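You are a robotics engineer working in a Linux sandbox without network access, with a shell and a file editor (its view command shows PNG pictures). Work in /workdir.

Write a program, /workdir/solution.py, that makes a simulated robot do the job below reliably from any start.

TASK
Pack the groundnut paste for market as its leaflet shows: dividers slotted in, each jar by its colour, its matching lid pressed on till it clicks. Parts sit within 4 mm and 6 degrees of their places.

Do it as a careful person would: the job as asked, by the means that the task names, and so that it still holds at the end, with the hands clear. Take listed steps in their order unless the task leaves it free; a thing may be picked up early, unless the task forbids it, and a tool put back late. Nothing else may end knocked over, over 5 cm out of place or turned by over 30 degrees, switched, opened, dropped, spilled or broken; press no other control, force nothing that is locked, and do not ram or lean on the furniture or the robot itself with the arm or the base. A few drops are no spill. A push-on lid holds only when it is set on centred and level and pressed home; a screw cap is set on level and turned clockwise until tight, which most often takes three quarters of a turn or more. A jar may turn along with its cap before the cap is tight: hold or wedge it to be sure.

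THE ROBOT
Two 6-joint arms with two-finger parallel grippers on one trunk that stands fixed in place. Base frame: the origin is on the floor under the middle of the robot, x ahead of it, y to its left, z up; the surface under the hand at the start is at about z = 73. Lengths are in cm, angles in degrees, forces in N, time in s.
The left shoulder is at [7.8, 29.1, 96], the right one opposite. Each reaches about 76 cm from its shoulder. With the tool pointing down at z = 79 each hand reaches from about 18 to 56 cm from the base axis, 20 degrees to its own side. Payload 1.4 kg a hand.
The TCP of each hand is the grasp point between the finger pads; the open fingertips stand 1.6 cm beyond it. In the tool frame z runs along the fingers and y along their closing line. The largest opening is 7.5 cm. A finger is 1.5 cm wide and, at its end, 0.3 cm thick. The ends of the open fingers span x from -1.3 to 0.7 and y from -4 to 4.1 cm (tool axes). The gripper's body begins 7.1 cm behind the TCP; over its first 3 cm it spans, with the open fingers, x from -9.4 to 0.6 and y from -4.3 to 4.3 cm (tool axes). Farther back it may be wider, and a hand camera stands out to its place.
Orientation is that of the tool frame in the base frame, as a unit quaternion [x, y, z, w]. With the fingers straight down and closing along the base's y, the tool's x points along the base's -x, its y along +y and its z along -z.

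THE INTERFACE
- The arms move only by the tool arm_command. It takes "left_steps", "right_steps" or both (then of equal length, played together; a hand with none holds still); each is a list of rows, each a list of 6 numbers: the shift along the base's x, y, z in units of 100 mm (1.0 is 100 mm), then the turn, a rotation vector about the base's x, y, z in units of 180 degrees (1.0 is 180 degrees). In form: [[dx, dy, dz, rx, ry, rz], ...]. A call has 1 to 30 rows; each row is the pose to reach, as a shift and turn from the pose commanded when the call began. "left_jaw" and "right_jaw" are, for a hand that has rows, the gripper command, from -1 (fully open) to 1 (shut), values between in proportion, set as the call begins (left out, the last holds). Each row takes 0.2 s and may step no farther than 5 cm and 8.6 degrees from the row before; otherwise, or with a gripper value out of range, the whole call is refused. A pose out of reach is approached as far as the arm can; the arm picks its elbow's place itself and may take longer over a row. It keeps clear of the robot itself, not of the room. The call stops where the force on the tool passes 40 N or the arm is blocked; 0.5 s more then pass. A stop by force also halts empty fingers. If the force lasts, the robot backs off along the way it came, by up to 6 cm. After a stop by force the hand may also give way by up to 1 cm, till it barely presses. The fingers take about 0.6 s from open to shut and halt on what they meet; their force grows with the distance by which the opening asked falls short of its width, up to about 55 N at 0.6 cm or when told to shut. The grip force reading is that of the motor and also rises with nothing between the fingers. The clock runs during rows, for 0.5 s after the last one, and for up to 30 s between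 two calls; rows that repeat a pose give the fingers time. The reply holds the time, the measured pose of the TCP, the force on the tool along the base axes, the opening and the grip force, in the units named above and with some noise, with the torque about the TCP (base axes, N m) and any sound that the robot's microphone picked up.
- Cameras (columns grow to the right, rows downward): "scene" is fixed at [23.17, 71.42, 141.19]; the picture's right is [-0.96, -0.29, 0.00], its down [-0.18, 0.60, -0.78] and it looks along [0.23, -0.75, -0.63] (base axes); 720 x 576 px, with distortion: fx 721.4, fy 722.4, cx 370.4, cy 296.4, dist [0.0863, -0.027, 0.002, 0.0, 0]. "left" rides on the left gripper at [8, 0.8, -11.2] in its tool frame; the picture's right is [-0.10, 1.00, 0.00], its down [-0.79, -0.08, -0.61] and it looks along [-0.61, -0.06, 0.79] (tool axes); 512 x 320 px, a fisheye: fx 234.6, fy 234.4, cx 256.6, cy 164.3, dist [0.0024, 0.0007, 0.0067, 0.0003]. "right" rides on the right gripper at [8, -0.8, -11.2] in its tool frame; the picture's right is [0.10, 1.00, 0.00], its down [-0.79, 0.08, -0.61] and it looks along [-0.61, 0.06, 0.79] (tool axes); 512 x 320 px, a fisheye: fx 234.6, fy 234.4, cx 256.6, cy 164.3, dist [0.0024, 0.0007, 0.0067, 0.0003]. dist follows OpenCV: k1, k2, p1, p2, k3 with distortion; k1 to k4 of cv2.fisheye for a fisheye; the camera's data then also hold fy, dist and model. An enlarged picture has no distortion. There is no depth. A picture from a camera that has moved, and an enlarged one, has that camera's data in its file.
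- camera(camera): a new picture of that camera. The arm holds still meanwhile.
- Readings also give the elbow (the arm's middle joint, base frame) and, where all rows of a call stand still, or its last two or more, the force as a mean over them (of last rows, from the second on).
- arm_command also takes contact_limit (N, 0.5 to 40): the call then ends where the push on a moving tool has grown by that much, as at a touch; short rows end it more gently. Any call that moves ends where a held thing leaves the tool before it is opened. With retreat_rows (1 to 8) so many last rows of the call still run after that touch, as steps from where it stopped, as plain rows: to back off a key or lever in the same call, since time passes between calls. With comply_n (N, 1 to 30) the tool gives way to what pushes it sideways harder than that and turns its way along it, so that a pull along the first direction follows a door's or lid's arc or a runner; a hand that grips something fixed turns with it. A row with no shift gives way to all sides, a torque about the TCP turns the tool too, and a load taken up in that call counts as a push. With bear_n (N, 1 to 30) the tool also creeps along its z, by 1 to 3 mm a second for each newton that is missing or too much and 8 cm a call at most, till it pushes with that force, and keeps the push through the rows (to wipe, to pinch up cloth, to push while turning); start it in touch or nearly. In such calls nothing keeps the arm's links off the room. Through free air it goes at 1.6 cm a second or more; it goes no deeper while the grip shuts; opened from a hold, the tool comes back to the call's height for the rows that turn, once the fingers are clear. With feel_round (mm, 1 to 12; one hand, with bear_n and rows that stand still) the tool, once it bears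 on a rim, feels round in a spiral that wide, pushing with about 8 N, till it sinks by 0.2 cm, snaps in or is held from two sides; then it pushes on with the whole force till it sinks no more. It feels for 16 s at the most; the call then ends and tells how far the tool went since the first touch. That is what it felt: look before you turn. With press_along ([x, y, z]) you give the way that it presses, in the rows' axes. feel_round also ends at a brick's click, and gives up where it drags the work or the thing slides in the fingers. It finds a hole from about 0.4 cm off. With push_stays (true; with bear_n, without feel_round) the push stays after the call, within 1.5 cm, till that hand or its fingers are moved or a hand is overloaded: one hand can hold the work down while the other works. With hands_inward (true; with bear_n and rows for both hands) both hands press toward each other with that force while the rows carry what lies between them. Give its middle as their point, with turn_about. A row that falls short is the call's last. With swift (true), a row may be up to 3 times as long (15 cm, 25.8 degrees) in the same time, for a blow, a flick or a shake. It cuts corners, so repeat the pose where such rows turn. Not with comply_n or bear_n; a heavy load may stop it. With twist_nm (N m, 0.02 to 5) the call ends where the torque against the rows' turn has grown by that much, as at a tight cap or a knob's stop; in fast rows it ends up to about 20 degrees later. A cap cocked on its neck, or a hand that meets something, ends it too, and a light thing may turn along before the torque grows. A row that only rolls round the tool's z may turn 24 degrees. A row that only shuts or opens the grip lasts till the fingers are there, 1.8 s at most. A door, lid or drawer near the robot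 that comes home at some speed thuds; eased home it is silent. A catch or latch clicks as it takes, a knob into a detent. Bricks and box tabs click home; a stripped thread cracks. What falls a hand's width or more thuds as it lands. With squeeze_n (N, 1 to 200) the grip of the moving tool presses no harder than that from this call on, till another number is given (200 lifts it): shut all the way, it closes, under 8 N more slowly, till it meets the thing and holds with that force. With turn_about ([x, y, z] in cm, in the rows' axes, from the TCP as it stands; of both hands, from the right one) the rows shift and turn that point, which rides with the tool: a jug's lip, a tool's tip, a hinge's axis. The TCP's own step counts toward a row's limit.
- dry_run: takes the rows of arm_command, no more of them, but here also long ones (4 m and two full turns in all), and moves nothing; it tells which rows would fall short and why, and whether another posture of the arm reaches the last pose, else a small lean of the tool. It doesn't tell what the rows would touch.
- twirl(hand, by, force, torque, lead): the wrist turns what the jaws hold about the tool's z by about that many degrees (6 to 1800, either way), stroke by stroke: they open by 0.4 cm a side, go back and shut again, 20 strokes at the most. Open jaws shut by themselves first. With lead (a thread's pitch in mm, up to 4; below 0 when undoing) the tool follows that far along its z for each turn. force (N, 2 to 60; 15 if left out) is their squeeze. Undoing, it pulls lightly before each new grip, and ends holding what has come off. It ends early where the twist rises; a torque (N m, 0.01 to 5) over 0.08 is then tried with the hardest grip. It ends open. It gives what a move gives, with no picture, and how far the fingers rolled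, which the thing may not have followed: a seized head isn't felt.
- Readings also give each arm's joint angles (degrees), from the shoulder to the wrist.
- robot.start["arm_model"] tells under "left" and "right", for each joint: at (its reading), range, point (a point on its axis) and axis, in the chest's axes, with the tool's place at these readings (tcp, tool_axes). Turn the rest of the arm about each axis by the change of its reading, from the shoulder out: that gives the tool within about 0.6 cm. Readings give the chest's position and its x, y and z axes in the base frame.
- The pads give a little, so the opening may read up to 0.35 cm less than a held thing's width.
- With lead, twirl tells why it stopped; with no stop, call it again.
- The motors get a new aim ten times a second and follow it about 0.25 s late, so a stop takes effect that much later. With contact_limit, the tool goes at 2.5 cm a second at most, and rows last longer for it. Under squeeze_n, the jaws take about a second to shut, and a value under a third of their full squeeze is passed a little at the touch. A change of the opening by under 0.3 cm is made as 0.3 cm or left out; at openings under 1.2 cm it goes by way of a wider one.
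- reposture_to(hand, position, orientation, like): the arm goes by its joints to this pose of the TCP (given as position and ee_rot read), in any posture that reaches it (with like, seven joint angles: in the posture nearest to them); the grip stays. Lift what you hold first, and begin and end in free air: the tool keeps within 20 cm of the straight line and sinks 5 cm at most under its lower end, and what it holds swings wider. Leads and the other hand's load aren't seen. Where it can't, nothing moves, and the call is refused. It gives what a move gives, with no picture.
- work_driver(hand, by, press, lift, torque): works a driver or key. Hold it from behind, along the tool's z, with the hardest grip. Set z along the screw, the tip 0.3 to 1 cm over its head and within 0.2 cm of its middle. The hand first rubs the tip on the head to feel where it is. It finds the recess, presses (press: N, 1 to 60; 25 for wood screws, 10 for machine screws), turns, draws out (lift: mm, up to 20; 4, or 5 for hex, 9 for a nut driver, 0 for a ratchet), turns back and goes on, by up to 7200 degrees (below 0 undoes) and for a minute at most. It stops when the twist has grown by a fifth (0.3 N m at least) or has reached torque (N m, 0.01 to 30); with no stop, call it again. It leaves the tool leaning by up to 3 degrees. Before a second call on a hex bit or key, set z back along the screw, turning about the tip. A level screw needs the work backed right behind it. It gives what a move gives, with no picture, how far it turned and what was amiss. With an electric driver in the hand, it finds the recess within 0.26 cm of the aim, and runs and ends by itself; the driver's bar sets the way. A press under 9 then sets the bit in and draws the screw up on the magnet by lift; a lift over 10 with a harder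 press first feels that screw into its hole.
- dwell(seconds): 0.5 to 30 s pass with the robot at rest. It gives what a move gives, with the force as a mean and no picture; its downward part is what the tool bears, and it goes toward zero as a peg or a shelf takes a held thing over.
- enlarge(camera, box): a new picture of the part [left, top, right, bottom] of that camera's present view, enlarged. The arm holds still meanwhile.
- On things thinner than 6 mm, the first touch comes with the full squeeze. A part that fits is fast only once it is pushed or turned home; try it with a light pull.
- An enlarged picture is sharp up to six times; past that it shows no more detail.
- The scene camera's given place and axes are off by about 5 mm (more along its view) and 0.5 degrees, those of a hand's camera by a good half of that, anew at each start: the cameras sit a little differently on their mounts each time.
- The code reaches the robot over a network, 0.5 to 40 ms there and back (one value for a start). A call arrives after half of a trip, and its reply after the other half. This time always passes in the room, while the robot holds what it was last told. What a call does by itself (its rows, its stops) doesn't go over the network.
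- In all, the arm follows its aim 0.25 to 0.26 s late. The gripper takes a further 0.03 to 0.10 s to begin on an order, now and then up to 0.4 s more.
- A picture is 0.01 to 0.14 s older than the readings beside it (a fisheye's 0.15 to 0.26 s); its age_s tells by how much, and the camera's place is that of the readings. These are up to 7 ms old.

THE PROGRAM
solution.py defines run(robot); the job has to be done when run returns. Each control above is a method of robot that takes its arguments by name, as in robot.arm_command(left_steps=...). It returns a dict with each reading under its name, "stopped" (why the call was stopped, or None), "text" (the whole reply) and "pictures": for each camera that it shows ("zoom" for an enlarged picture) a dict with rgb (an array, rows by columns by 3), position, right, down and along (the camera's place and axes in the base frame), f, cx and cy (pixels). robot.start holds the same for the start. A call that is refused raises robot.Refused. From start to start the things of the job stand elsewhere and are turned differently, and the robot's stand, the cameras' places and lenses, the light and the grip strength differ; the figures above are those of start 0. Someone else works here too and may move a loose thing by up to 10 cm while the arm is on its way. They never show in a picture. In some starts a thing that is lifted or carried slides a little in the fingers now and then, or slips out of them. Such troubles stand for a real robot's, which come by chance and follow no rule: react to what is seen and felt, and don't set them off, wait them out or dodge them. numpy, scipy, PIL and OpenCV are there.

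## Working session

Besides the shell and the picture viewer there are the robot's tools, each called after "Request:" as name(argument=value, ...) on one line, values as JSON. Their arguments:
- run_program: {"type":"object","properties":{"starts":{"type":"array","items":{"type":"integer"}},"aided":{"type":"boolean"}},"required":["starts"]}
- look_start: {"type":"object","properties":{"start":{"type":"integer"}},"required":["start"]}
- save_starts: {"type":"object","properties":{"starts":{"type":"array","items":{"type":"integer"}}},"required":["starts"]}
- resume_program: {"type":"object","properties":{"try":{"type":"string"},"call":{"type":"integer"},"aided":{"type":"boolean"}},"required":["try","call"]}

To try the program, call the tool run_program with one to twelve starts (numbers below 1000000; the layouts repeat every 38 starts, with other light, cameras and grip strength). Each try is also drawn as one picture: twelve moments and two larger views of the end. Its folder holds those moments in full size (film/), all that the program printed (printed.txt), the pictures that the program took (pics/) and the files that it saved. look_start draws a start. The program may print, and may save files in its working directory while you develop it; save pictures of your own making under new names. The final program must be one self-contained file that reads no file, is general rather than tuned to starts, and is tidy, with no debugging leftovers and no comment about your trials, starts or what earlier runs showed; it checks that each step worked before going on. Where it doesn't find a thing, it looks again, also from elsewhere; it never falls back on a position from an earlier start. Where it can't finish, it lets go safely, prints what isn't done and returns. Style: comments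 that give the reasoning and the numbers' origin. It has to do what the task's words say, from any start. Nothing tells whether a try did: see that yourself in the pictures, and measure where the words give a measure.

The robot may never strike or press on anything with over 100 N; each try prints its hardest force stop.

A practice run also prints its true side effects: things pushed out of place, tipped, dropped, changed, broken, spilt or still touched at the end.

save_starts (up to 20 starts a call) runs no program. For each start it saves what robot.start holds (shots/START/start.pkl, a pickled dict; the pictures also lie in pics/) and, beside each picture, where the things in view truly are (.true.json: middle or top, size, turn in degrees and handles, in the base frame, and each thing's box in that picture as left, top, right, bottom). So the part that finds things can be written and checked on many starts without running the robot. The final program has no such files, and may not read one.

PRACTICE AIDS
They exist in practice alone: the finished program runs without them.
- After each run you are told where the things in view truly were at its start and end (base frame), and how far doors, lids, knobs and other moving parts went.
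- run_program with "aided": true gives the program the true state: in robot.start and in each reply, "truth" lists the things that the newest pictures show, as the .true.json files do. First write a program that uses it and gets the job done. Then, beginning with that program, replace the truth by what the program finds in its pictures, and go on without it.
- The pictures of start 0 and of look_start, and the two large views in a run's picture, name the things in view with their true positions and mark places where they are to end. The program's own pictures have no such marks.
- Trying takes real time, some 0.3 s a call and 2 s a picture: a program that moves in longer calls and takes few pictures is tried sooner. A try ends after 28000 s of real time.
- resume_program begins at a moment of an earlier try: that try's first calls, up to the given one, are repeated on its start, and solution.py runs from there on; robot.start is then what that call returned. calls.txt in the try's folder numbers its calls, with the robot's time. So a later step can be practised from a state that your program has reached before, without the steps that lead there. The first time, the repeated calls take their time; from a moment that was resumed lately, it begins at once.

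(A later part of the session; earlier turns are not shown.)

```bash
cd /workdir/dev; cat src/40_arm.py src/50_world.py
```

```text
# ---------------------------------------------------------------------------
# An arm. Its joints are: swing, shoulder, elbow, wrist pitch, wrist side, roll.
# The lengths and ranges are those of robot.start["arm_model"].
# ---------------------------------------------------------------------------

UPPER_ARM, FOREARM, WRIST, STRAIGHT = 26.4, 25.22, 7.4, 13.76
TOOL_FROM_WRIST = np.array([4.4, 0.0, 16.63])
DOWN = np.diag([-1.0, 1.0, -1.0])
# The ranges less some room for the dither; the elbow stays well short of straight.
LOWEST = np.array([-120.0, -60.0, 26.0, -85.0, -80.0, -115.0])
HIGHEST = np.array([120.0, 110.0, 165.0, 85.0, 80.0, 115.0])
# Friction holds each joint until its command is about this far off. The signs
# make the joints' swings cancel at the tool, so that dithered rows stay short.
DEAD_BAND = np.array([0.55, 2.2, -1.6, -1.3, -1.1, 0.8])
# The joints are springs; these rates (N m per degree) make the read force match the one asked for.
STIFFNESS = np.radians([80.0, 80.0, 80.0, 10.0, 10.0, 10.0])
FULL_OPENING = 7.5
# The part of a hand's picture that shows the fingers, what they hold and what lies round it.
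AT_THE_FINGERS = [106, 0, 406, 260]


def shoulder(side):
    return np.array([6.0, 30.0 * side, 96.0])


def forward(side, q):
    a, b, c = np.cumsum(q[1:4])
    out = 2.0 + UPPER_ARM * sin(a) + FOREARM * sin(b - STRAIGHT) + WRIST * sin(c)
    up = UPPER_ARM * cos(a) + FOREARM * cos(b - STRAIGHT) + WRIST * cos(c)
    R = turn(2, q[0]) @ turn(1, c - 180) @ turn(0, q[4]) @ turn(2, q[5]) @ DOWN
    return pose(shoulder(side) + out * toward(q[0]) + up * UP + R @ TOOL_FROM_WRIST, R)


def inverse(side, T):
    """The joints for a tool pose; beyond its reach the arm comes out straight."""
    wrist = T[:3, 3] - T[:3, :3] @ TOOL_FROM_WRIST - shoulder(side)
    swing = bearing(wrist)
    M = turn(2, -swing) @ T[:3, :3] @ DOWN
    pitch = 180 + bearing((M[2, 2], M[0, 2]))
    out, up = norm(wrist[:2]) - 2.0 - WRIST * sin(pitch), wrist[2] - WRIST * cos(pitch)
    bend = np.degrees(np.arccos(np.clip(
        (out ** 2 + up ** 2 - UPPER_ARM ** 2 - FOREARM ** 2) / (2 * UPPER_ARM * FOREARM), -1, 1)))
    a = bearing((up, out)) - bearing((UPPER_ARM + FOREARM * cos(bend), FOREARM * sin(bend)))
    b = bend + STRAIGHT
    return np.array([swing, a, b, pitch - a - b, -np.degrees(np.arcsin(M[1, 2])), bearing((M[1, 1], M[1, 0]))])


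def attitude(heading, tilt):
    """Tool axes with a level closing line, the fingers leaning from straight down toward the heading."""
    return turn(2, heading) @ turn(1, -tilt) @ DOWN


class Trouble(Exception):
    """A step did not go as planned; the text says what was seen or felt."""


class Arm:
    """Takes and gives true poses: `offsets` holds how far the joints lie from their readings."""

    def __init__(self, robot, name):
        self.robot, self.name, self.side = robot, name, 1 if name == "left" else -1
        self.offsets = np.zeros(6)
        self.heard = ""
        self.take(robot.start)
        # Where the joints would come to rest without friction; all rows count from here.
        self.rest, self.unsure = self.joints, 20.0
        self.given_mount = self.mount = inv(self.tool) @ View(robot.start["pictures"][name]).T
        self.held, self.grip = None, None

    def take(self, reply):
        R = Rotation.from_quat(reply[self.name + "_ee_rot"]).as_matrix()
        self.joints = inverse(self.side, pose(reply[self.name + "_position"], R))
        self.opening = reply[self.name + "_opening"]
        self.reply = reply

    @property
    def tool(self):
        return forward(self.side, self.joints + self.offsets)

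    @property
    def aim(self):
        return forward(self.side, self.rest + self.offsets)

    def solve(self, T):
        return inverse(self.side, T) - self.offsets

    def slack(self, T):
        """Degrees left to the nearest joint limit; below zero out of reach."""
        q = self.solve(T)
        return min((q - LOWEST).min(), (HIGHEST - q).min())

    def look(self, wide=False):
        """A picture of the hand's camera, whole or enlarged, with the best known pose of that camera."""
        # The picture is older than its readings, so the elbow must have stopped ringing.
        for _ in range(4):
            before = self.tool
            self.play([self.rest])
            if gap(before, self.tool)[0] < 0.05:
                break
        if wide:
            view = View(self.robot.camera(camera=self.name)["pictures"][self.name])
        else:
            view = View(self.robot.enlarge(camera=self.name, box=AT_THE_FINGERS)["pictures"]["zoom"])
        self.joints = inverse(self.side, view.T @ inv(self.given_mount))
        self.place(view)
        return view

    def place(self, view):
        """Brings a view and the held thing in line with what is now known of the hand's pose."""
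        view.T, view.hand = self.tool @ self.mount, hand_mask(self.tool, self.opening)
        if self.held:
            self.held.T = self.tool @ self.grip

    def play(self, path, opening=None, **options):
        """Runs rows through these joint readings, in as many calls as it takes."""
        if opening is not None:
            options[self.name + "_jaw"] = float(1 - 2 * opening / FULL_OPENING)
        # A row may step 5 cm and 8.6 degrees at most; longer steps are split.
        chain, path = [self.rest] + list(path), []
        for a, b in zip(chain, chain[1:]):
            shift, angle = gap(forward(self.side, a), forward(self.side, b))
            path += list(np.linspace(a, b, int(max(shift / 4.5, angle / 7.8)) + 2)[1:])
        for first in range(0, len(path), 30):
            part, base = path[first:first + 30], forward(self.side, self.rest)
            options[self.name + "_steps"] = [
                [*((T[:3, 3] - base[:3, 3]) / 10).tolist(), *(rotvec(T[:3, :3] @ base[:3, :3].T) / 180).tolist()]
                for T in (forward(self.side, q) for q in part)]
            self.take(self.robot.arm_command(**options))
            if self.reply["stopped"]:
                self.rest, self.unsure = self.joints, 20.0
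                raise Trouble(f"the {self.name} arm was stopped: {self.reply['stopped']}")
            self.rest = part[-1]

    def rows(self, poses, pace):
        """Joint readings along a chain of poses, `pace` cm or 2.5 times as many degrees apart."""
        chain = [self.aim] + list(poses)
        spans = [max(d, a / 2.5) for d, a in map(gap, chain, chain[1:])]
        marks = np.r_[0, np.cumsum(spans) + 1e-6 * np.arange(1, len(chain))]
        path = []
        for mark in np.linspace(0, marks[-1], int(np.ceil(marks[-1] / pace)) + 1)[1:]:
            i = min(np.searchsorted(marks, mark), len(spans))
            T = between(chain[i - 1], chain[i], (mark - marks[i - 1]) / (marks[i] - marks[i - 1]))
            path.append(np.clip(self.solve(T), LOWEST, HIGHEST))
        return path

    def glide(self, poses, pace=2.5, **options):
        """A plain move, which friction leaves up to 1 cm off."""
        path = self.rows(poses, pace)
        self.play(path + path[-1:], **options)
        self.unsure += 0.7

    def ease(self, goal, pace=0.4, fade=18, free=True, **options):
        """A move that ends within about 1.5 mm sideways and 3 mm in height.

        The commands swing across each joint's dead band, which cancels the friction
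        while the joints themselves swing far less, and the swing fades out at the end.
        In free air the arm's resting place then also shows how much it sags.
        """
        shift, angle = gap(self.aim, goal)
        path = self.rows([goal], max(pace, shift / 26, angle / 65))
        moving, fading = [(q, 1.0) for q in path], [(path[-1], size) for size in np.linspace(1.0, 0.3, fade)]
        for part in [moving + fading] if len(path) + fade < 30 else [moving, fading]:
            self.play([q + DEAD_BAND * size * (-1) ** (i // 2) for i, (q, size) in enumerate(part)] + path[-1:], **options)
        if free:
            # A running mean, as the scatter of one move is as large as the sag.
            gain = self.unsure / (self.unsure + 1)
            self.rest, self.unsure = self.rest + gain * (self.joints - self.rest), gain + 0.05

    def bear(self, steps, point, swing=1.0):
        """Dithered rows through (tool pose, downward force in N) at a point of the tool's frame.

        Merely aiming lower would make the soft arm slide outward on what it meets.
        Here each joint's spring is wound by just its share of a vertical force.
        """
        path = []
        for T, force in steps:
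            q = self.solve(T)
            drops = [apply(T, point)[2] - apply(forward(self.side, q + self.offsets + 0.01 * e), point)[2] for e in np.eye(6)]
            path.append(q + np.array(drops) / 100 / np.radians(0.01) * force / STIFFNESS)
        self.play([q + DEAD_BAND * swing * (-1) ** (i // 2) for i, q in enumerate(path)] + path[-1:])

    def jaws(self, opening, rows=3, **options):
        self.play([self.rest] * rows, opening, **options)


# ---------------------------------------------------------------------------
# The map of the bench, and the arms' errors
# ---------------------------------------------------------------------------

class Thing:
    def __init__(self, kind, T, colour=None, carrier=None):
        self.kind, self.colour, self.T = kind, colour, T
        self.solids, self.hull = SHAPES[kind](colour), HULLS[kind]
        self.carrier = carrier      # the rack or the crate that it stands in
        self.seat = None            # the place in the crate's frame that it has been packed into

    def __str__(self):
        return {"long": "long divider", "short": "short divider"}.get(self.kind, f"{self.colour or ''} {self.kind}".strip())


class Bench:
    """Knows where things are, and learns the arms' errors from every sight of the crate.

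    A Kalman filter holds the joint offsets of both arms and the crate's x, y and yaw.
    """

    def __init__(self, robot):
        self.robot = robot
        self.arms = [Arm(robot, "left"), Arm(robot, "right")]
        self.state = np.zeros(15)
        self.cov = np.diag(np.square([1.0, 1.2, 1.2, 1.5, 1.5, 3.0] * 2 + [0.0] * 3))
        for i, arm in enumerate(self.arms):
            arm.offsets = self.state[6 * i:6 * i + 6]
        self.crate, self.things = None, []

    def all(self, kind, colour=None):
        return [thing for thing in self.things if thing.kind == kind and colour in (None, thing.colour)]

    def family(self, thing):
        """A thing and all that stands in it."""
        return [thing] + [other for other in self.things if other.carrier is thing]

    def bodies(self, *but):
        return [(thing.T, thing.solids) for thing in self.things if thing not in but]

    def move(self, thing, T):
        motion = T @ inv(thing.T)
        for member in self.family(thing):
            member.T = motion @ member.T
        if thing is self.crate:
            self.state[12:] = T[0, 3], T[1, 3], yaw_of(T)

    def loosen_crate(self, shift, angle):
        """The crate may have moved by so much."""
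        self.cov[12:, 12:] += np.diag(np.square([shift, shift, angle]))

    def sight_crate(self, view, arm):
        """Fits the crate and updates the filter and the view. Returns the crate's pose as this view shows it."""
        pivot, first = self.crate.T[:3, 3] + RIM * UP, 6 * self.arms.index(arm)
        # The twist by which each number of the state would move the crate in the view.
        H = np.zeros((6, 15))
        H[[3, 4, 2], [12, 13, 14]] = 1
        for j, e in enumerate(np.eye(6)):
            M = forward(arm.side, arm.joints + arm.offsets + 0.01 * e) @ inv(arm.tool)
            H[:, first + j] = -np.r_[rotvec(M[:3, :3]), apply(M, pivot) - pivot] / 0.01
        # Play in the joints, which no offset explains, is about 0.3 degrees and 1 mm.
        play = np.diag(np.square([0.3] * 3 + [0.1] * 3))
        for shift, angle in ((0.05, 0.1), (1.5, 5.0)):
            cov = self.cov + np.diag(np.square([0.0] * 12 + [shift, shift, angle]))
            root = np.linalg.cholesky(H @ cov @ H.T + play)
            fit = Fit([view], [(self.crate.T, CRATE)], self.bodies(self.crate), pivot, root)
            note("crate", fit)
            if fit.score > 0.5 and fit.count > 40 and norm(fit.z) < 5:
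                break
        else:
            raise Trouble("the crate is not where it was")
        seen = inv(view.T) @ fit.motion @ self.crate.T
        gain = cov @ H.T @ np.linalg.inv(root).T
        self.state += gain @ fit.z
        self.cov = cov - gain @ (np.eye(6) - fit.cov) @ gain.T
        # The offsets change a little with posture and load.
        self.cov[first:first + 6, first:first + 6] += np.eye(6) * 0.04 ** 2
        self.move(self.crate, flat(*self.state[12:14], TABLE, self.state[14]))
        arm.place(view)
        return view.T @ seen

    def sight_fingers(self, view, arm):
        """The camera sits up to 4 mm off its given mount; its picture of the fingers tells how."""
        fingers = [(arm.tool @ pose((0, s * arm.opening / 2, 0)), FINGERS[s]) for s in (-1, 1)]
        view.hand = [(arm.tool, PALM_MASK)]
        fit = Fit([view], fingers, self.bodies(), view.T[:3, 3], spread(0.2, 0.25))
        note("fingers", fit)
        if fit.score > 0.35:
            arm.mount = inv(arm.tool) @ inv(fit.motion) @ view.T
        arm.place(view)

    def fit(self, view, things, shift, lean=0.4, lift=0.15):
        """Fits things that stand together and are known to within `shift`."""
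        yaw = 0 if things[0].kind in ROUND else 3 * shift
        fit = Fit([view], [(thing.T, thing.solids) for thing in things], self.bodies(*things),
                  things[0].T[:3, 3] + UP, spread([lean, lean, yaw], [shift, shift, lift]))
        note(str(things[0]), fit)
        return fit

    def sight(self, view, thing, shift, **options):
        """Finds a standing thing again."""
        fit = self.fit(view, self.family(thing), shift, **options)
        if fit.score < 0.45 or fit.count < 15:
            raise Trouble(f"the {thing} is not where it was")
        self.move(thing, fit.motion @ thing.T)

    def sight_held(self, view, arm, pushed=False):
        """Finds how the held thing sits in the fingers.

        It can slide along the pads, and a push turns it about the pinch; the pads
        keep it from leaning toward either of them.
        """
        thing, across = arm.held, arm.tool[:3, 1]
        axes = np.kron(np.eye(2), np.c_[np.cross(across, thing.T[:3, 2]), across, thing.T[:3, 2]])
        for slide, angle in ((0.05, 5.0) if pushed else (0.2, 0.5), (0.8, 8.0)):
            fit = Fit([view], [(thing.T, thing.solids)], self.bodies(thing), apply(arm.tool, PINCH),
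                      axes @ spread([0, angle, 0 if thing.kind in ROUND else 0.2], [slide, 0.06, slide]))
            note("held " + str(thing), fit)
            if fit.score > 0.3 and fit.count > 8:
                thing.T = fit.motion @ thing.T
                arm.grip = inv(arm.tool) @ thing.T
                return
        raise Trouble(f"the {thing} is not seen in the fingers")
```

```bash
cd /workdir/dev; cat src/60_plan.py src/70_skills.py
```

```text
# ---------------------------------------------------------------------------
# Choosing grasps
# ---------------------------------------------------------------------------

# Per kind: the height of the fingertips over its foot, its width there, and the
# openings to take it and to let it go in the crate.
TIP = {"long": 1.6, "short": 1.6, "jar": 3.9, "lid": 0.35}
WIDTH = {"long": BOARD, "short": BOARD, "jar": 2 * JAR_R, "lid": 2 * LID_R}
TAKE = {"long": 3.6, "short": 3.6, "jar": FULL_OPENING, "lid": FULL_OPENING}
LEAVE = {"long": 1.8, "short": 1.8, "jar": 6.1, "lid": 6.2}
# Where along a divider it may be taken; a short one has the long one under its middle.
ALONG = {"long": (0.0, -5.0, -7.0), "short": (-2.6,), "jar": (0.0,), "lid": (0.0,)}
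# A lean adds reach, but lowers the camera behind the fingers toward the table.
TILTS = (5, 12, 19, 26, 32, 37, 41, 45, 48)


def hand_points(opening):
    """Balls that cover a hand, in tool axes: centres and radii. The first 72 are the fingers."""
    levels = np.array([(1.55, -0.4, 0.25), (0.6, -1.3, 0.45), (-0.35, -2.2, 0.6), (-1.3, -3.1, 0.8),
                       (-3.3, -5.6, 1.6), (-5.3, -8.0, 2.4)])
    balls = [(x, s * (opening / 2 + y), z, 0.1 if z > -2 else 0.4) for s in (-1, 1) for z, back, thick in levels
             for x in (0.65, (0.65 + back) / 2, back) for y in (0, thick)]
    balls += [(x, y, z, 0.6) for x in (0.9, -4.2, -9.4) for y in (-6.4, -3.2, 0, 3.2, 6.4) for z in (-6.4, -10)]
    balls += [(4, 0, -11.5, 1.2), (8.2, -0.8, -11.5, 2.0), (8.2, 0.8, -11.5, 2.0), (-4.4, 0, -15, 4.0)]
    return np.array(balls)[:, :3], np.array(balls)[:, 3]


def room(points, radii, things):
    """The least gap between these balls and the things or the table."""
    gaps = points[:, 2] - TABLE
    for thing in things:
        local = apply(inv(thing.T), points)
        for solid in thing.hull:
            gaps = np.minimum(gaps, solid.distance(local))
    return (gaps - radii).min()


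class Hold:
    """How a hand takes a thing: the lean, the heading, and how far along a divider."""

    def __init__(self, arm, kind, tilt, along, heading):
        self.arm, self.kind, self.tilt, self.along, self.heading = arm, kind, tilt, along, heading

    def tool(self, T):
        """The tool's pose for the thing standing at T."""
        heading = self.heading
        if self.kind not in ROUND:
            heading += (yaw_of(T) - heading + 90) % 180 - 90
        # The pinch lies 0.8 cm beyond the TCP, and the fingertips' corner is their lowest point.
        height = TIP[self.kind] + 1.55 * cos(self.tilt) + 0.65 * sin(self.tilt)
        spot = apply(T, (0, 0, TIP[self.kind])) + UP * (height - TIP[self.kind])
        return pose(spot + toward(heading) * (self.along - 0.8 * sin(self.tilt)), attitude(heading, self.tilt))


def best_holds(bench, thing, T, opening):
    """For each arm, lean and place along the thing, the cheapest hold at T with its cost."""
    points, radii = hand_points(opening)
    others = [other for other in bench.things if other is not thing and norm(other.T[:2, 3] - T[:2, 3]) < 35]
    itself, best = Thing(thing.kind, T, thing.colour), {}
    for arm, tilt, along in itertools.product(bench.arms, TILTS, ALONG[thing.kind]):
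        outward = bearing(T[:3, 3] - shoulder(arm.side))
        headings = outward + np.arange(-90, 91, 10) if thing.kind in ROUND else yaw_of(T) + np.array([0, 180])
        ranked = []
        for heading in headings:
            hold = Hold(arm, thing.kind, tilt, along, heading)
            tool = hold.tool(T)
            slack = min(arm.slack(tool), arm.slack(raised(tool, 8)))
            if slack > 0:
                strain = abs(tilt - 15) / 25 + abs(wrap(heading - outward)) / 120 + max(0, 15 - slack) / 6
                ranked.append((strain + abs(along) / 15, hold, tool))
        for strain, hold, tool in sorted(ranked, key=lambda entry: entry[0]):
            if strain >= best.get((arm, tilt, along), (np.inf,))[0]:
                break
            placed = apply(tool, points)
            free = min(room(placed[:72], radii[:72], others) + 0.3, room(placed[72:], radii[72:], others + [itself]))
            cost = strain + 3 * max(0, 0.6 - free)
            if free > 0.1 and cost < best.get((arm, tilt, along), (np.inf,))[0]:
                best[arm, tilt, along] = cost, hold
    return best


def cheapest(takes, leaves):
    """A carry keeps its arm and lean: (cost, hold to take, hold to leave), or None."""
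    pairs = [(takes[key][0] + leaves[key][0], takes[key][1], leaves[key][1]) for key in takes if key in leaves]
    return min(pairs, key=lambda pair: pair[0], default=None)


# ---------------------------------------------------------------------------
# Getting about, and surveying the bench
# ---------------------------------------------------------------------------

# A lidded jar in the crate stands 7.5 cm high, and a plain move may sag by 1 cm.
CRUISE = TABLE + 9.2
# High places to look from, each for either arm: x, y toward the arm's own side, and the lean.
LOOKOUTS = ((25, 16, 0), (47, 20, 8), (36, 4, 0), (40, 30, 20))


def lowest(arm, tool):
    """The height of the lowest point of a hand and its load."""
    points, radii = hand_points(arm.opening)
    low = (apply(tool, points)[:, 2] - radii).min()
    if arm.held:
        low = min(low, apply(tool @ arm.grip, arm.held.hull[0].corners)[:, 2].min())
    return low


def travel(arm, goal, **options):
    """Up, over everything in a straight line, and down to the goal."""
    start, poses = arm.aim, []
    joints = inverse(arm.side, start), inverse(arm.side, goal)
    for t in np.linspace(0, 1, 13):
        # The wrist turns as its joints would, so it never passes their limits.
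        R = forward(arm.side, joints[0] + t * (joints[1] - joints[0]))[:3, :3]
        T = pose(between(start, goal, t)[:3, 3], R)
        poses.append(raised(T, max(0, CRUISE - lowest(arm, T))))
    arm.glide(poses + [goal], **options)


def park(arm):
    """To the side and high, out of the other arm's way and mostly out of the scene camera's."""
    goal = pose((26, 38 * arm.side, 99), DOWN)
    if gap(arm.aim, goal)[0] > 3:
        travel(arm, goal)


def call_up(bench, arm):
    """Only one arm works at a time."""
    for other in bench.arms:
        if other is not arm:
            park(other)


def lookouts(bench, arm, spots=LOOKOUTS):
    """Views of the bench from one high place after another."""
    for x, y, tilt in spots:
        call_up(bench, arm)
        travel(arm, pose((x, y * arm.side, 98), attitude(0, tilt)), opening=FULL_OPENING)
        yield Overview(arm.look(wide=True))


def scene_view(bench):
    return Overview(View(bench.robot.camera(camera="scene")["pictures"]["scene"]))


def spot_crate(bench, overviews):
    """Finds the crate by pictures whose camera may yet be some degrees off."""
    crate, best = bench.crate or Thing("crate", flat(0, 0, TABLE)), (0.58, None)
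    family = bench.family(crate)
    for overview in overviews:
        for _, T in overview.propose("crate")[:2]:
            fit = Fit([overview.view], [(T @ inv(crate.T) @ thing.T, thing.solids) for thing in family], [],
                      T[:3, 3] + RIM * UP, spread([2.0, 2.0, 3.0], 1.5))
            note("spot crate", fit)
            if fit.count > 100 and fit.score > best[0]:
                best = fit.score, fit.motion @ T
        if best[0] > 0.68:
            break
    if best[1] is None:
        raise Trouble("the crate is not to be seen")
    if not bench.crate:
        bench.crate = crate
        bench.things.append(crate)
    bench.move(crate, flat(*best[1][:2, 3], TABLE, yaw_of(best[1])))
    bench.loosen_crate(2.0, 4.0)


def calibrate(bench, arm):
    """Looks at the crate from three sides, which tells the arm's joint offsets and its camera's mount."""
    call_up(bench, arm)
    for swing, tilt in ((0, 10), (-50, 25), (50, 5)):
        middle = bench.crate.T[:3, 3]
        heading = bearing(middle - shoulder(arm.side)) + swing
        outward = unit((middle - shoulder(arm.side)) * [1, 1, 0])
        goal = pose(middle + 15 * UP - (4 + tilt / 3) * toward(heading), attitude(heading, tilt))
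        while arm.slack(goal) < 8:
            goal = shifted(goal, -outward)
        travel(arm, goal, opening=FULL_OPENING)
        arm.ease(goal)
        view = arm.look()
        if swing == 0:
            bench.sight_fingers(view, arm)
        bench.sight_crate(view, arm)
    note("calibrated", arm, bench)
```

```bash
cd /workdir/dev; cat old_skills.py dbg.py mk.sh
```

```text
def take(bench, thing, hold):
    arm = hold.arm
    over = thing.hull[0].corners[:, 2].max() - TIP[thing.kind]
    travel(arm, raised(hold.tool(thing.T), over + 3), opening=TAKE[thing.kind])
    bench.sight(arm.look(NEAR), arm, thing, 1.0)
    arm.ease(raised(hold.tool(thing.T), over + 0.8), pace=0.8, fade=12)
    bench.sight(arm.look(NEAR), arm, thing, 0.25)
    for _ in range(3):
        arm.ease(hold.tool(thing.T))
        bench.sight(arm.look(NEAR), arm, thing, 0.2)
        miss = hold.tool(thing.T)[:3, 3] - arm.tool[:3, 3]
        note("take miss", miss, arm.joints, arm.rest, arm.reply[arm.name + "_wrist_force"])
        if norm(miss) < 0.3:
            break
    arm.jaws(0, rows=7, squeeze_n=SQUEEZE[thing.kind])
    note("grip", arm.opening, arm.reply[arm.name + "_gripper_force"])
    if abs(arm.opening - WIDTH[thing.kind] + 0.1) > 0.35:
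        raise Trouble(f"the fingers closed to {arm.opening} cm on the {thing}")
    # The pads centre the thing between them and set it square to themselves.
    grip = inv(arm.tool) @ thing.T
    up = unit(grip[:3, 2] * [1, 0, 1])
    across = np.array([0.0, 1.0 if grip[1, 1] > 0 else -1.0, 0.0])
    arm.held, arm.grip = thing, pose(grip[:3, 3] * [1, 0, 1], np.c_[np.cross(across, up), across, up])
    arm.unsure += 1
    arm.ease(raised(arm.tool, 2.0), fade=8)
    bench.sight_held(arm.look(NEAR), arm)


def tool_for(arm, hold, T):
    """The tool's pose that puts the held thing at T."""
    planned = hold.tool(T)
    held = planned @ arm.grip
    if arm.held.kind in ROUND:
        return pose(T[:3, 3], righting(held[:3, 2]) @ held[:3, :3]) @ inv(arm.grip)
    return T @ flat(0, 0, 0, 0 if held[:3, 0] @ T[:3, 0] > 0 else 180) @ inv(arm.grip)


def misfit(thing, T):
    """How far a thing's foot lies beside the place T, and how high over it, each at its worst end."""
    half = {"long": LONG / 2, "short": SHORT / 2}.get(thing.kind, 0)
    ends = apply(inv(T) @ thing.T, [(-half, 0, 0), (half, 0, 0)])
    ends = ends[np.argsort(ends[:, 0])] - [(-half, 0, 0), (half, 0, 0)]
    note("   ends", ends.ravel(), "tilt", round(tilt_of(inv(T) @ thing.T), 1))
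    return abs(ends[:, :2]).max(), ends[:, 2].max()


def insert(bench, hold, seat):
    """Lowers the held divider or jar into its place in the crate."""
    arm, thing = hold.arm, hold.arm.held

    def look(pushed=False):
        view = arm.look(NEAR)
        crate = bench.sight_crate(view, arm)
        bench.sight_held(view, arm, pushed)
        return crate @ seat

    def lower(place, height, free=True, **options):
        arm.ease(tool_for(arm, hold, raised(place, height)), free=free, **options)
        if not free:
            bench.loosen_crate(0.2, 0.7)
        place = look(not free)
        note("lower", height, arm.tool[:3, 3] - arm.aim[:3, 3], arm.reply[arm.name + "_wrist_force"])
        return (place, *misfit(thing, place))

    travel(arm, tool_for(arm, hold, raised(bench.crate.T @ seat, CRUISE - TABLE - FLOOR)))
    place, _, _ = lower(look(), 7.0 if thing.kind == "jar" else 5.0, pace=0.8)
    for attempt in range(8):
        place, beside, height = lower(place, RIM - FLOOR + 0.7)
        place, beside, height = lower(place, RIM - FLOOR - 1.0, pace=0.1, fade=8, free=False)
        if height < RIM - FLOOR - 0.5:
            break
    else:
        raise Trouble(f"the {thing} does not enter its place")
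    place, beside, height = lower(place, 0.2 if thing.kind == "jar" else -0.1, fade=8, free=False)
    arm.jaws(LEAVE[thing.kind])
    arm.held, thing.seat = None, seat
    bench.put_crate(bench.crate.T)
    arm.ease(raised(arm.tool, 3.5), pace=0.6, fade=6, free=False)
    view = arm.look(NEAR)
    crate = bench.sight_crate(view, arm)
    bench.sight(view, arm, thing, 0.2)
    misfit(thing, crate @ seat)
    thing.seat = inv(crate) @ thing.T


def cap(bench, hold, jar):
    """Sets the held lid on a packed jar and presses it home."""
    arm, lid = hold.arm, hold.arm.held

    def look(pushed=False):
        view = arm.look(NEAR)
        crate = bench.sight_crate(view, arm)
        jar.T = crate @ jar.seat
        if not pushed:
            bench.sight(view, arm, jar, 0.15)
            jar.seat = inv(crate) @ jar.T
        bench.sight_held(view, arm, pushed)
        return flat(*apply(jar.T, JAR_H * UP))

    def lower(place, height, free=True, **options):
        arm.ease(tool_for(arm, hold, raised(place, height)), free=free, **options)
        place = look(not free)
        note("lower", height, arm.tool[:3, 3] - arm.aim[:3, 3], arm.reply[arm.name + "_wrist_force"])
        return (place, *misfit(lid, place))

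    travel(arm, tool_for(arm, hold, raised(jar.T, JAR_H + 2.5)))
    place, _, _ = lower(look(), 1.5)
    place, _, _ = lower(place, 0.7)
    for height in (-0.7, -1.4, -2.2, -3.0, -4.0):
        _, beside, got = lower(place, height, pace=0.1, fade=6, free=False)
        if "click" in arm.reply["text"]:
            break
    arm.ease(raised(arm.tool, 0.0), fade=4, free=False)
    arm.jaws(LEAVE["lid"])
    arm.held = None
    arm.ease(raised(arm.tool, 3), pace=0.6, fade=6, free=False)
    view = arm.look(NEAR)
    crate = bench.sight_crate(view, arm)
    bench.sight(view, arm, lid, 0.3)
    misfit(lid, place)
    lid.seat = inv(crate) @ lid.T

# ---- development only
np.set_printoptions(precision=2,suppress=True,linewidth=200)
_N=[0];_CLOCK=[0]
def _overlay(view,bodies,others):
    im=np.clip(view.rgb[:,:,::-1],0,255).astype('uint8').copy()
    o=Outline(view,bodies,others)
    if len(o.points):
        px,n,l,_=o.linearise(np.eye(4),np.zeros(3))
        for p,nn,ll,c in zip(px,n,l,o.coloured):
            t=np.array([-nn[1],nn[0]])*min(ll*.15,2)
            cv2.line(im,tuple(((p-t)*16).astype(int)),tuple(((p+t)*16).astype(int)),(0,255,0) if c else (255,255,0),1,16,4)
    return im
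def note(*a):
    if len(a)>1 and isinstance(a[1],Fit):
        f=a[1];_N[0]+=1
        print(f'    [{_N[0]}] {a[0]} score {f.score:.2f} n {f.count} z {norm(f.z):.1f}',f.spread@f.z)
        im=_overlay(f.views[0],[(f.motion@T,s) for T,s in f.bodies],f.others)
        cv2.putText(im,f'{_N[0]} {a[0]} {f.score:.2f}',(3,14),0,.5,(0,255,0),1)
        cv2.imwrite(f'f{_N[0]:04d}.jpg',im,[1,85])
    elif a[0]=='calibrated': print('  calibrated',a[1].name,a[1].offsets,np.sqrt(np.diag(a[2].cov))[:12],a[2].state[12:])
    else: print(' ',*a)
import pickle,sys
_LOG=[]
_play=Arm.play
def _p(self,path,opening=None,**o):
    try:_play(self,path,opening,**o)
    finally:
        r=self.reply;t=r['text']
        _LOG.append((self.side,self.rest.copy(),self.joints.copy(),r[self.name+'_wrist_force'],r[self.name+'_ft_torque'],r['clock'],len(path),bool(self.held)))
        snd=[l for l in t.split('\n') if 'sound' in l.lower() or 'hear' in l.lower() or 'click' in l.lower() or 'thud' in l.lower()]
        if snd or r['stopped']: print('  SOUND/STOP',snd,r['stopped'],r['clock'])
Arm.play=_p
def truth_map(bench,robot,noise=.5):
    rng=np.random.default_rng(0);L=robot.camera(camera='scene')['truth']
    L=L['things'] if isinstance(L,dict) else L
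    rgb=None
    for t in L:
        T=flat(t['centre'][0]+noise*rng.normal(),t['centre'][1]+noise*rng.normal(),t['foot_top_z'][0],t['yaw']);n=t['name']
        if 'crate' in n: bench.crate=Thing('crate',T);bench.things.append(bench.crate);bench.put_crate(T)
        elif 'rack' in n: pass
        elif 'divider' in n: bench.things.append(Thing(n.split()[0],T))
        elif 'paste jar' in n: bench.things.append(Thing('jar',T,'red' if 'crunchy' in n else 'yellow'))
        elif 'lid' in n: bench.things.append(Thing('lid',T,None if 0 else 'red'))
    v=View(robot.camera(camera='scene')['pictures']['scene'])
    for t in bench.things:
        if t.kind=='lid':
            c=features(sample(v.rgb,v.project(t.T[:3,3]+1.6*UP)[None]))[0];t.colour='red' if c[1]>c[2] else 'yellow';t.solids=lid_shape(t.colour)
    d=[t for t in bench.things if t.kind in('long','short')];m=np.mean([t.T[:3,3] for t in d],0)
    bench.things.append(Thing('rack',flat(m[0],m[1],TABLE,yaw_of(d[0].T))))
    print([str(t) for t in bench.things])
class Proxy:
    def __init__(s,r): s.r=r;s.n=0;s.start=r.start;s.Refused=r.Refused
    def __getattr__(s,k):
        f=getattr(s.r,k)
        def g(**a):
            s.n+=1;return f(**a)
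        return g
def snap(bench,name):
    T=bench.things
    d=dict(n=bench.robot.n,state=bench.state,cov=bench.cov,things=[(t.kind,t.T,t.colour,t.seat) for t in T],
      arms=[(a.rest,a.unsure,a.mount,a.given_mount,T.index(a.held) if a.held else None,a.grip) for a in bench.arms],start=bench.robot.start['pictures'])
    pickle.dump(d,open(name+'.pkl','wb'));print('SNAP',name,'call',bench.robot.n)
def unsnap(robot,path):
    d=pickle.load(open(path,'rb'));robot.start=dict(robot.start,pictures=d['start']);b=Bench(robot);b.state[:]=d['state'];b.cov=d['cov']
    for k,T,c,s in d['things']:
        t=Thing(k,T,c);t.seat=s;b.things.append(t)
        if k=='crate': b.crate=t
    for a,(a.rest,a.unsure,a.mount,a.given_mount,h,a.grip) in zip(b.arms,d['arms']): a.held=None if h is None else b.things[h]
    return b
def guarded(f):
    def run(robot):
        try: f(Proxy(robot))
        except Exception as e:
            import traceback;tb=traceback.extract_tb(e.__traceback__);print('FAILED',repr(e),[(x.name,x.lineno) for x in tb][-5:])
        pickle.dump(_LOG,open('log.pkl','wb'))
        print('-'*700)
    return run
def carry(bench,thing,seat,jar=None):
    plan=cheapest(best_holds(bench,thing,thing.T,TAKE[thing.kind]),best_holds(bench,thing,bench.crate.T@seat,LEAVE[thing.kind]))
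    if not plan: print('NO PLAN',thing);return
    c,a,b=plan;print('PLAN',thing,round(c,2),a.arm.name,a.tilt,a.along,round(a.heading),round(b.heading),a.arm.reply['clock'])
    for o in bench.arms:
        if o is not a.arm: park(o)
    take(bench,thing,a)
    snap(bench,'s%d'%bench.robot.n)
    if jar: cap(bench,b,jar)
    else: insert(bench,b,seat)
#!/bin/bash
cd /workdir/dev; cat src/*.py "$@" > ../solution.py; python3 -m py_compile ../solution.py
```

```bash
cd /workdir/dev; cat e11.py e12.py e13.py lib.py reach.py fs.py d1.py; ls runs ../runs | tail -30
```

```text
STIFF=np.radians([80,80,80,10,10,10])
def lean_on(arm,q,point,force):
    T=forward(arm.side,q+arm.offsets);loc=apply(inv(T),point)
    J=np.array([(apply(forward(arm.side,q+arm.offsets+.01*e),loc)-point)/100/np.radians(.01) for e in np.eye(6)])
    return J@force/STIFF
@guarded
def run(robot):
    bench=unsnap(robot,'/workdir/runs/018_start3/s119.pkl')
    arm=bench.arms[1];lid=arm.held;jar=[t for t in bench.things if t.seat is not None][0]
    hold=Hold(arm,'lid',19,0,29)
    def look(pushed=False):
        view = arm.look(NEAR)
        crate = bench.sight_crate(view, arm)
        jar.T = crate @ jar.seat
        if not pushed:
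            bench.sight(view, arm, jar, 0.15)
            jar.seat = inv(crate) @ jar.T
        bench.sight_held(view, arm, pushed)
        return flat(*apply(jar.T, JAR_H * UP))
    def lower(place, height, free=True, **options):
        arm.ease(tool_for(arm, hold, raised(place, height)), free=free, **options)
        place = look(not free)
        note("lower", height, arm.tool[:3, 3] - arm.aim[:3, 3], arm.reply[arm.name + "_wrist_force"])
        return (place, *misfit(lid, place))
    travel(arm, tool_for(arm, hold, raised(jar.T, JAR_H + 2.5)))
    place, _, _ = lower(look(), 1.5)
    place, _, _ = lower(place, 0.7)
    lower(place, -1.1, pace=0.1, fade=6, free=False)
    q0=arm.rest.copy();T0=arm.tool;p=apply(arm.tool@arm.grip,(0,0,1.5));last=np.zeros(6)
    for F in (4,8,12,16,20,24,28,32,36,20,8,0):
        d=lean_on(arm,q0,p,-F*UP)
        arm.play([q0+last+(d-last)*min(1,(i+1)/5)+DEAD_BAND*.6*(-1)**(i//2)*(i<8) for i in range(12)]);last=d
        r=arm.reply
        print('F',F,'cmd',d,'dq',arm.joints-q0,'dp',arm.tool[:3,3]-T0[:3,3],r['right_wrist_force'],r['right_ft_torque'],r['right_opening'])
        if F in(4,36): print(r['text'])
        if F in (12,36,0): look(True);misfit(lid,place)
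    arm.jaws(LEAVE["lid"]);arm.held = None
    arm.ease(raised(arm.tool, 3), pace=0.6, fade=6, free=False)
    view = arm.look(NEAR);crate = bench.sight_crate(view, arm);bench.sight(view, arm, lid, 0.3);misfit(lid, place)
def true_rel(robot_reply):
    pass
@guarded
def run(robot):
    bench=Bench(robot)
    for a in bench.arms: park(a)
    truth_map(bench,robot)
    T=bench.things;thing=[t for t in T if t.kind=='long'][0];seat=flat(0,0,FLOOR)
    c,a,hold=cheapest(best_holds(bench,thing,thing.T,TAKE[thing.kind]),best_holds(bench,thing,bench.crate.T@seat,LEAVE[thing.kind]))
    arm=a.arm;print('PLAN',arm.name,a.tilt,a.along,a.heading,hold.heading)
    calibrate(bench,arm);take(bench,thing,a)
    def look(pushed=False):
        view = arm.look(NEAR)
        crate = bench.sight_crate(view, arm)
        bench.sight_held(view, arm, pushed)
        return crate @ seat
    TOP=RIM-FLOOR
    travel(arm, tool_for(arm, hold, raised(bench.crate.T @ seat, CRUISE - TABLE - FLOOR)))
    place=look();arm.ease(tool_for(arm, hold, raised(place, TOP+1.3)),pace=.8);place=look()
    snap(bench,'hover')
    for trial in range(12):
        F=(1.5,2.5,4)[trial%3]
        arm.ease(tool_for(arm, hold, raised(place, TOP+.9)),pace=.8);place=look();print('TRIAL',trial,'F',F);misfit(thing,place)
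        C=tool_for(arm, hold, raised(place, TOP));pt=apply(arm.grip,(0,0,0))
        def rep(n):
            d=(arm.tool@arm.grip)[:3,3]-(C@arm.grip)[:3,3];print('  after',n,place[:3,:3].T@d,arm.reply[arm.name+'_wrist_force'])
            bench.loosen_crate(.15,.5);p=look(True);return misfit(thing,p)[1],p
        arm.bear([(C,f) for f in np.r_[np.linspace(-1.5,-1.5,4),np.linspace(-1.5,F,14),[F]*4]],pt)
        h,p=rep('push')
        for k in range(3):
            if h<TOP-.3: break
            ts=(np.arange(28)+28*k)/28
            arm.bear([(shifted(C,(.1+.2*t)*toward(360*t*1.3)),F) for t in ts],pt)
            h,p=rep('spiral')
        print('RESULT',F,h<TOP-.3,k)
        if h<TOP-.3:
            D=tool_for(arm,hold,p)
            arm.bear([(raised(D,z),2) for z in np.r_[np.linspace(TOP,0,16),[0]*6]],pt)
            bench.loosen_crate(.15,.5);p=look(True);misfit(thing,p)
        place=p
        arm.ease(tool_for(arm, hold, raised(place, TOP+1.3)),pace=.5,fade=4,free=False);bench.loosen_crate(.15,.5);place=look(True)
        print('  pivot',rotvec(arm.grip[:3,:3]))
@guarded
def run(robot):
    bench=Bench(robot);V=[]
    def keep(tag,o):
        v=o.view;V.append((tag,dict(v.__dict__,rgb=v.rgb.astype('float16'),hand=[T for T,_ in v.hand])));return o
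    def first():
        yield keep('scene0',Overview(View(robot.start['pictures']['scene'])))
        for a in bench.arms:
            for o in lookouts(bench,a,LOOKOUTS[:2]): yield keep('raw',o)
    try:
        L=list(first())
        spot_crate(bench,L);print('CRATE',bench.state[12:])
        for a in bench.arms[::-1]:
            calibrate(bench,a)
            for o in lookouts(bench,a): keep(a.name,o)
        for a in bench.arms: park(a)
        keep('scene',scene_view(bench))
    finally: pickle.dump((V,bench.state),open('views.pkl','wb'))
import glob,os,sys
from util import *
for _f in sorted(glob.glob('/workdir/dev/src/*.py')): exec(compile(open(_f).read(),_f,'exec'),globals())
np.set_printoptions(precision=2,suppress=True,linewidth=170)
def overlay(view,bodies,others=(),k=1.0,im=None,col=None):
    if im is None:
        im=np.clip(view.rgb[:,:,::-1],0,255).astype('uint8').copy()
        if k!=1: im=cv2.resize(im,None,fx=k,fy=k,interpolation=cv2.INTER_CUBIC)
    o=Outline(view,bodies,others)
    if len(o.points):
        px,n,l,_=o.linearise(np.eye(4),np.zeros(3))
        for p,nn,ll,c in zip(px,n,l,o.coloured):
            t=np.array([-nn[1],nn[0]])*min(ll*.2,3);a=((p-t+.5)*k-.5)*16;b=((p+t+.5)*k-.5)*16
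            cv2.line(im,tuple(a.astype(int)),tuple(b.astype(int)),col or((0,255,0) if c else (255,255,0)),1,16,4)
    return im
def tool_of(r,h): return pose(r[h+'_position'],Rotation.from_quat(r[h+'_ee_rot']).as_matrix())
def true_pose(t): return flat(t['centre'][0],t['centre'][1],t['foot_top_z'][0],t['yaw'])
from lib import *
class FB:
    pass
class FR:
    def __init__(s,st): s.start=st
def bench_of(s):
    b=Bench(FR(start(s)))
    for t in truth(s):
        T=true_pose(t);n=t['name']
        if 'crate' in n: b.crate=Thing('crate',T);b.things.append(b.crate)
        elif 'divider' in n: b.things.append(Thing(n.split()[0],T))
        elif 'paste jar' in n: b.things.append(Thing('jar',T,'red' if 'crunchy' in n else 'yellow'))
        elif 'lid' in n: b.things.append(Thing('lid',T,'red'))
    d=[t for t in b.things if t.kind in('long','short')];m=np.mean([t.T[:3,3] for t in d],0)
    b.things.append(Thing('rack',flat(m[0],m[1],TABLE,yaw_of(d[0].T))))
    return b
def sig(h):
    out=''
    for n in ('left','right'):
        t=[k[1] for k in h if k[0].name==n]
        out+=f'{n[0].upper()}{min(t)}' if t else ''
    return out or '--'
if __name__=='__main__':
  for s in range(38):
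    b=bench_of(s);C=b.crate.T
    o=f'{s:2d} ({C[0,3]:.0f},{C[1,3]:.0f},{yaw_of(C):.0f}) n{len(b.things)} '
    for k in ('long','short','jar','lid'):
        o+=k[0]+':'+','.join(sig(best_holds(b,t,t.T,TAKE[k])) for t in b.things if t.kind==k)+' '
    o+='| '
    t=Thing('long',C);o+=sig(best_holds(b,t,C@flat(0,0,FLOOR),1.8))+' '
    t=Thing('short',C);o+=','.join(sig(best_holds(b,t,C@flat(x,0,FLOOR,90),1.8)) for x in(-3.3,3.3))+' '
    t=Thing('lid',C,'red');o+=','.join(sig(best_holds(b,t,C@flat(x,y,FLOOR+5),6.2)) for y in (3.3,-3.3) for x in(-6.6,0,6.6))
    print(o)
import sys,glob
from util import *
# fs.py run n1 n2 ... (a-b ranges)  -> v/a.png
d=sorted(glob.glob(f'/workdir/runs/{sys.argv[1]}*'))[-1]
ns=[]
for a in sys.argv[2:]:
    ns+=list(range(int(a.split('-')[0]),int(a.split('-')[-1])+1))
ims=[cv2.imread(f'{d}/f{n:04d}.jpg') for n in ns];ims=[i for i in ims if i is not None]
sheet(ims,min(len(ims),3 if len(ims)<7 else 4),'/workdir/dev/v/a.png',1 if len(ims)<7 else .8)
from reach import *
import time
tot={}
for s in map(int,sys.argv[1].split(',')) if len(sys.argv)>1 else range(40):
    b=bench_of(s);o=f'{s:2d}'
    for cam in ('scene','left','right'):
        v=View(start(s)['pictures'][cam]);ov=Overview(v);t0=time.time();o+=f' | {cam[0]}'
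        for kind in ('crate','rack','leaflet'):
            f=ov.propose(kind)
            if not f: o+=f' {kind[0]}:-';continue
            if kind=='leaflet': o+=f' l:{f[0][0]:.2f}({f[0][1][0,3]:.0f},{f[0][1][1,3]:.0f},{yaw_of(f[0][1]):.0f})' if cam=='scene' else '';continue
            T=[t for t in b.things if t.kind==kind][0].T
            d,a=gap(T,f[0][1]);o+=f' {kind[0]}:{f[0][0]:.2f}/{d:.1f}/{a:.0f}'+(f'[{f[1][0]:.2f}]' if len(f)>1 else '')
        if cam=='scene':
            for kind in ROUND:
                good=[];bad=[]
                for col in ('red','yellow'):
                    for sc,T in ov.propose(kind,col):
                        d=min(norm(t.T[:2,3]-T[:2,3]) for t in b.things if t.kind==kind and (kind=='lid' or t.colour==col))
                        (good if d<2.5 else bad).append(sc)
                o+=f' {kind}:{len(good)} min{min(good,default=0):.2f} bad{len(bad)} {max(bad,default=0):.2f}'
    print(o)
print(time.time()-t0)
007_start3
008_start3
009_start0
010_start28
010_start34
011_start28
011_start34
012_start0
012_start3
013_start3
014_start3
015_start3
015_start5
016_start3
016_start5
017_start3
017_start6
018_start3
018_start6
019_start3
020_start3
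020_start6
021_start44
021_start49
021_start53
021_start59
021_start60
021_start62
021_start64
021_start74ls: cannot access 'runs': No such file or directory
```

View /workdir/start0/pics/000_scene.png

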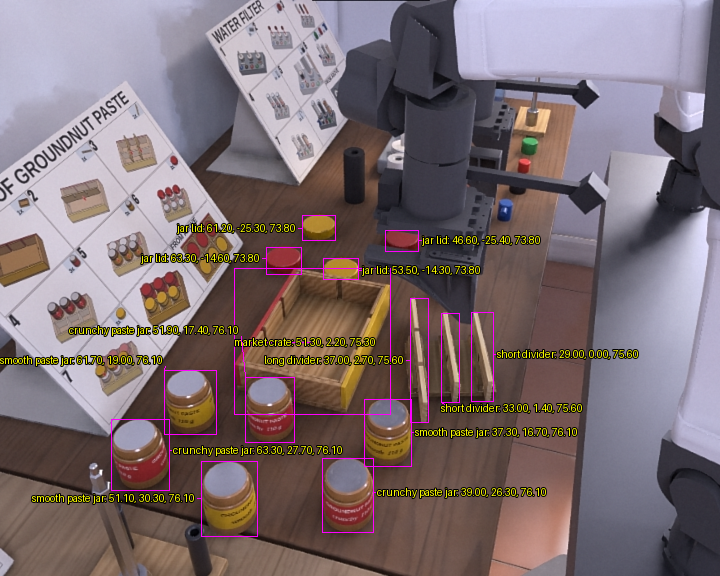

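```bash
cd /workdir/runs; for s in 59 53; do echo == $s; cat 021_start$s/printed.txt | cut -c1-220; done; ls 021_start59 021_start59/pics | head -90; cat /workdir/dev/util.py
```

```text
== 59
    [1] spot crate score 0.42 n 323 z 1.9 [-1.4   0.62  0.45  0.85 -0.52 -2.38]
    [2] spot crate score 0.51 n 468 z 2.0 [-0.32  0.63  1.08  0.32  2.91 -0.07]
    [3] spot crate score 0.65 n 423 z 3.2 [ 0.71  3.8  -0.39  2.48 -1.15 -2.78]
    [4] spot crate score 0.65 n 425 z 4.5 [ 0.73  3.85 -0.38  2.07 -4.95 -2.76]
    [5] spot crate score 0.19 n 120 z 1.9 [-0.88  0.78  1.79  1.15  0.35 -2.32]
    [6] spot crate score 0.31 n 188 z 2.9 [-2.27 -0.36  7.29  0.25  0.12  1.78]
    [7] spot crate score 0.74 n 597 z 1.5 [ 0.2  -2.45 -2.73 -0.13  0.25  0.07]
    [8] spot crate score 0.74 n 598 z 2.9 [ 0.11 -2.45  1.27  0.27  3.84  0.07]
CRATE [ 46.47   5.85 -94.73]
    [9] fingers score 0.66 n 64 z 2.2 [ 0.09 -0.11 -0.06  0.51  0.02  0.13]
    [10] crate score 0.76 n 667 z 1.9 [ 1.94 -2.04  0.39 -1.57  1.57  0.74]
    [11] crate score 0.78 n 582 z 2.9 [ 0.55 -0.4  -0.24  0.28  0.13  0.38]
    [12] crate score 0.73 n 576 z 1.7 [ 0.52 -0.2   0.06  0.06 -0.17 -0.09]
  calibrated right [-0.45 -0.2   1.5   1.66  0.21  0.78] [1.   1.2  1.2  1.5  1.5  3.   0.86 0.41 0.74 0.43 0.21 0.89] [ 43.91   5.92 -94.15]
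    [13] fingers score 0.60 n 57 z 0.6 [-0.06 -0.05  0.01  0.   -0.05 -0.08]
    [14] crate score 0.75 n 505 z 3.7 [ 1.3  -0.25 -1.98  0.31  1.27 -2.24]
    [15] crate score 0.48 n 340 z 4.2 [-1.41 -0.64  0.01 -0.19 -0.15  0.58]
    [16] crate score 0.57 n 431 z 4.0 [-1.28 -0.24  0.13 -0.27 -1.34  0.66]
    [17] crate score 0.62 n 422 z 4.8 [ 0.59 -1.2  -0.12  0.43  0.22  0.51]
  calibrated left [-1.4  -1.03 -2.44  3.01 -0.26  3.51] [0.32 0.47 0.73 0.42 0.21 0.72 0.31 0.4  0.72 0.43 0.21 0.73] [ 43.74   4.93 -94.01]
..........











































































































































































































































































































































































































































































































































































































































































































































































































































































































































































































































































































































































































































































































































































































































































































































































































































































































































































































































































































































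
































== 53
    [1] spot crate score 0.68 n 750 z 0.6 [-0.04  0.29  1.42  0.11 -0.05 -0.36]
    [2] spot crate score 0.68 n 728 z 2.5 [ 0.02  0.13 -2.37 -3.44 -0.19 -0.64]
CRATE [ 60.75   0.21 173.63]
    [3] fingers score 0.68 n 67 z 0.7 [ 0.08 -0.05 -0.06  0.07 -0.05  0.08]
    [4] crate score 0.75 n 469 z 1.2 [-0.45 -2.06 -0.46  0.69 -0.22  0.56]
    [5] crate score 0.87 n 573 z 0.5 [ 0.43 -0.19  0.03 -0.06  0.07  0.02]
    [6] crate score 0.84 n 540 z 1.1 [-0.22 -0.13 -0.04  0.01 -0.09 -0.13]
  calibrated right [-0.09  0.04  0.27  1.21  1.5   0.8 ] [1.   1.2  1.2  1.5  1.5  3.   0.86 0.49 0.91 0.51 0.2  0.73] [ 60.3    0.17 174.05]
    [7] fingers score 0.37 n 41 z 2.1 [-0.   -0.08  0.01  0.44 -0.28 -0.05]
    [8] crate score 0.82 n 479 z 1.3 [-0.57 -0.5   1.79  0.33  0.23  1.28]
    [9] crate score 0.82 n 590 z 6.6 [ 0.16  0.52  0.13  0.75  0.46 -0.53]
    [10] crate score 0.81 n 596 z 3.2 [ 0.26  0.74 -0.05  0.76  0.5  -0.5 ]
    [11] crate score 0.16 n 166 z 2.4 [ 0.02  0.12  0.17  0.2  -0.34  0.07]
    [12] crate score 0.88 n 579 z 2.6 [-0.14 -0.15  0.11 -1.06 -1.39  0.33]
  calibrated left [ 0.14  0.96  0.57 -0.82 -0.57 -2.97] [0.28 0.53 0.99 0.54 0.21 0.58 0.28 0.49 0.9  0.51 0.2  0.61] [ 60.01  -0.77 173.08]
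..........












































































































































































































































































































































































































































































































































































































































































































































































































































































































































































































































































































































































































































































































































































































































































































































































































































































































































































































































































































































































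021_start59:
calls.txt
f0001.jpg
f0002.jpg
f0003.jpg
f0004.jpg
f0005.jpg
f0006.jpg
f0007.jpg
f0008.jpg
f0009.jpg
f0010.jpg
f0011.jpg
f0012.jpg
f0013.jpg
f0014.jpg
f0015.jpg
f0016.jpg
f0017.jpg
film
film.png
log.pkl
pics
printed.txt
solution.py
views.pkl

021_start59/pics:
000_left.json
000_left.png
000_right.json
000_right.png
000_scene.json
000_scene.png
006_left.json
006_left.png
009_left.json
009_left.png
014_right.json
014_right.png
019_right.json
019_right.png
025_zoom.json
025_zoom.png
030_zoom.json
030_zoom.png
036_zoom.json
036_zoom.png
039_right.json
039_right.png
044_right.json
044_right.png
047_right.json
047_right.png
051_right.json
051_right.png
058_zoom.json
058_zoom.png
063_zoom.json
063_zoom.png
069_zoom.json
069_zoom.png
073_left.json
073_left.png
078_left.json
078_left.png
081_left.json
081_left.png
085_left.json
085_left.png
087_scene.json
087_scene.png
import json,pickle,numpy as np,cv2
def truth(s):
    T={}
    for c in ['scene','left','right']:
        for t in json.load(open(f'/workdir/shots/{s}/pics/000_{c}.true.json'))['things']:
            T[(t['name'],tuple(t['centre']))]=t
    return list(T.values())
def start(s): return pickle.load(open(f'/workdir/shots/{s}/start.pkl','rb'))
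def loadpic(f):
    d=json.load(open(f.replace('.png','.json')))
    d={k:(np.array(v) if isinstance(v,list) else v) for k,v in d.items()}
    d['rgb']=cv2.imread(f)[:,:,::-1].copy(); return d
def sheet(ims,cols,out,scale=1.0):
    H=max(i.shape[0] for i in ims);W=max(i.shape[1] for i in ims)
    ims=[cv2.copyMakeBorder(i,0,H-i.shape[0],0,W-i.shape[1],0) for i in ims]
    while len(ims)%cols: ims.append(np.zeros_like(ims[0]))
    im=np.vstack([np.hstack(ims[i:i+cols]) for i in range(0,len(ims),cols)])
    if scale!=1: im=cv2.resize(im,None,fx=scale,fy=scale,interpolation=cv2.INTER_AREA)
    cv2.imwrite(out,im)
def plot(series,size=(520,380),title='',eq=False):
    """series: list of (x,y,colour,line?)"""
    W,H=size;im=np.full((H,W,3),255,np.uint8)
    X=np.concatenate([np.asarray(s[0],float) for s in series]);Y=np.concatenate([np.asarray(s[1],float) for s in series])
    x0,x1,y0,y1=X.min(),X.max()+1e-9,Y.min(),Y.max()+1e-9
    f=lambda x,y:(int(45+(x-x0)/(x1-x0)*(W-60)),int(H-25-(y-y0)/(y1-y0)*(H-50)))
    for t in np.linspace(0,1,5):
        x=x0+t*(x1-x0);y=y0+t*(y1-y0)
        cv2.line(im,f(x,y0),f(x,y1),(225,)*3);cv2.line(im,f(x0,y),f(x1,y),(225,)*3)
        cv2.putText(im,'%.2f'%x,(f(x,y0)[0]-18,H-8),0,.4,(0,0,0));cv2.putText(im,'%.2f'%y,(0,f(x0,y)[1]),0,.4,(0,0,0))
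    for s in series:
        P=[f(a,b) for a,b in zip(s[0],s[1])]
        if len(s)<4 or s[3]: cv2.polylines(im,[np.array(P)],False,s[2],1,16)
        for p in P: cv2.circle(im,p,2,s[2],-1)
    cv2.putText(im,title,(50,15),0,.5,(0,0,0));return im
```

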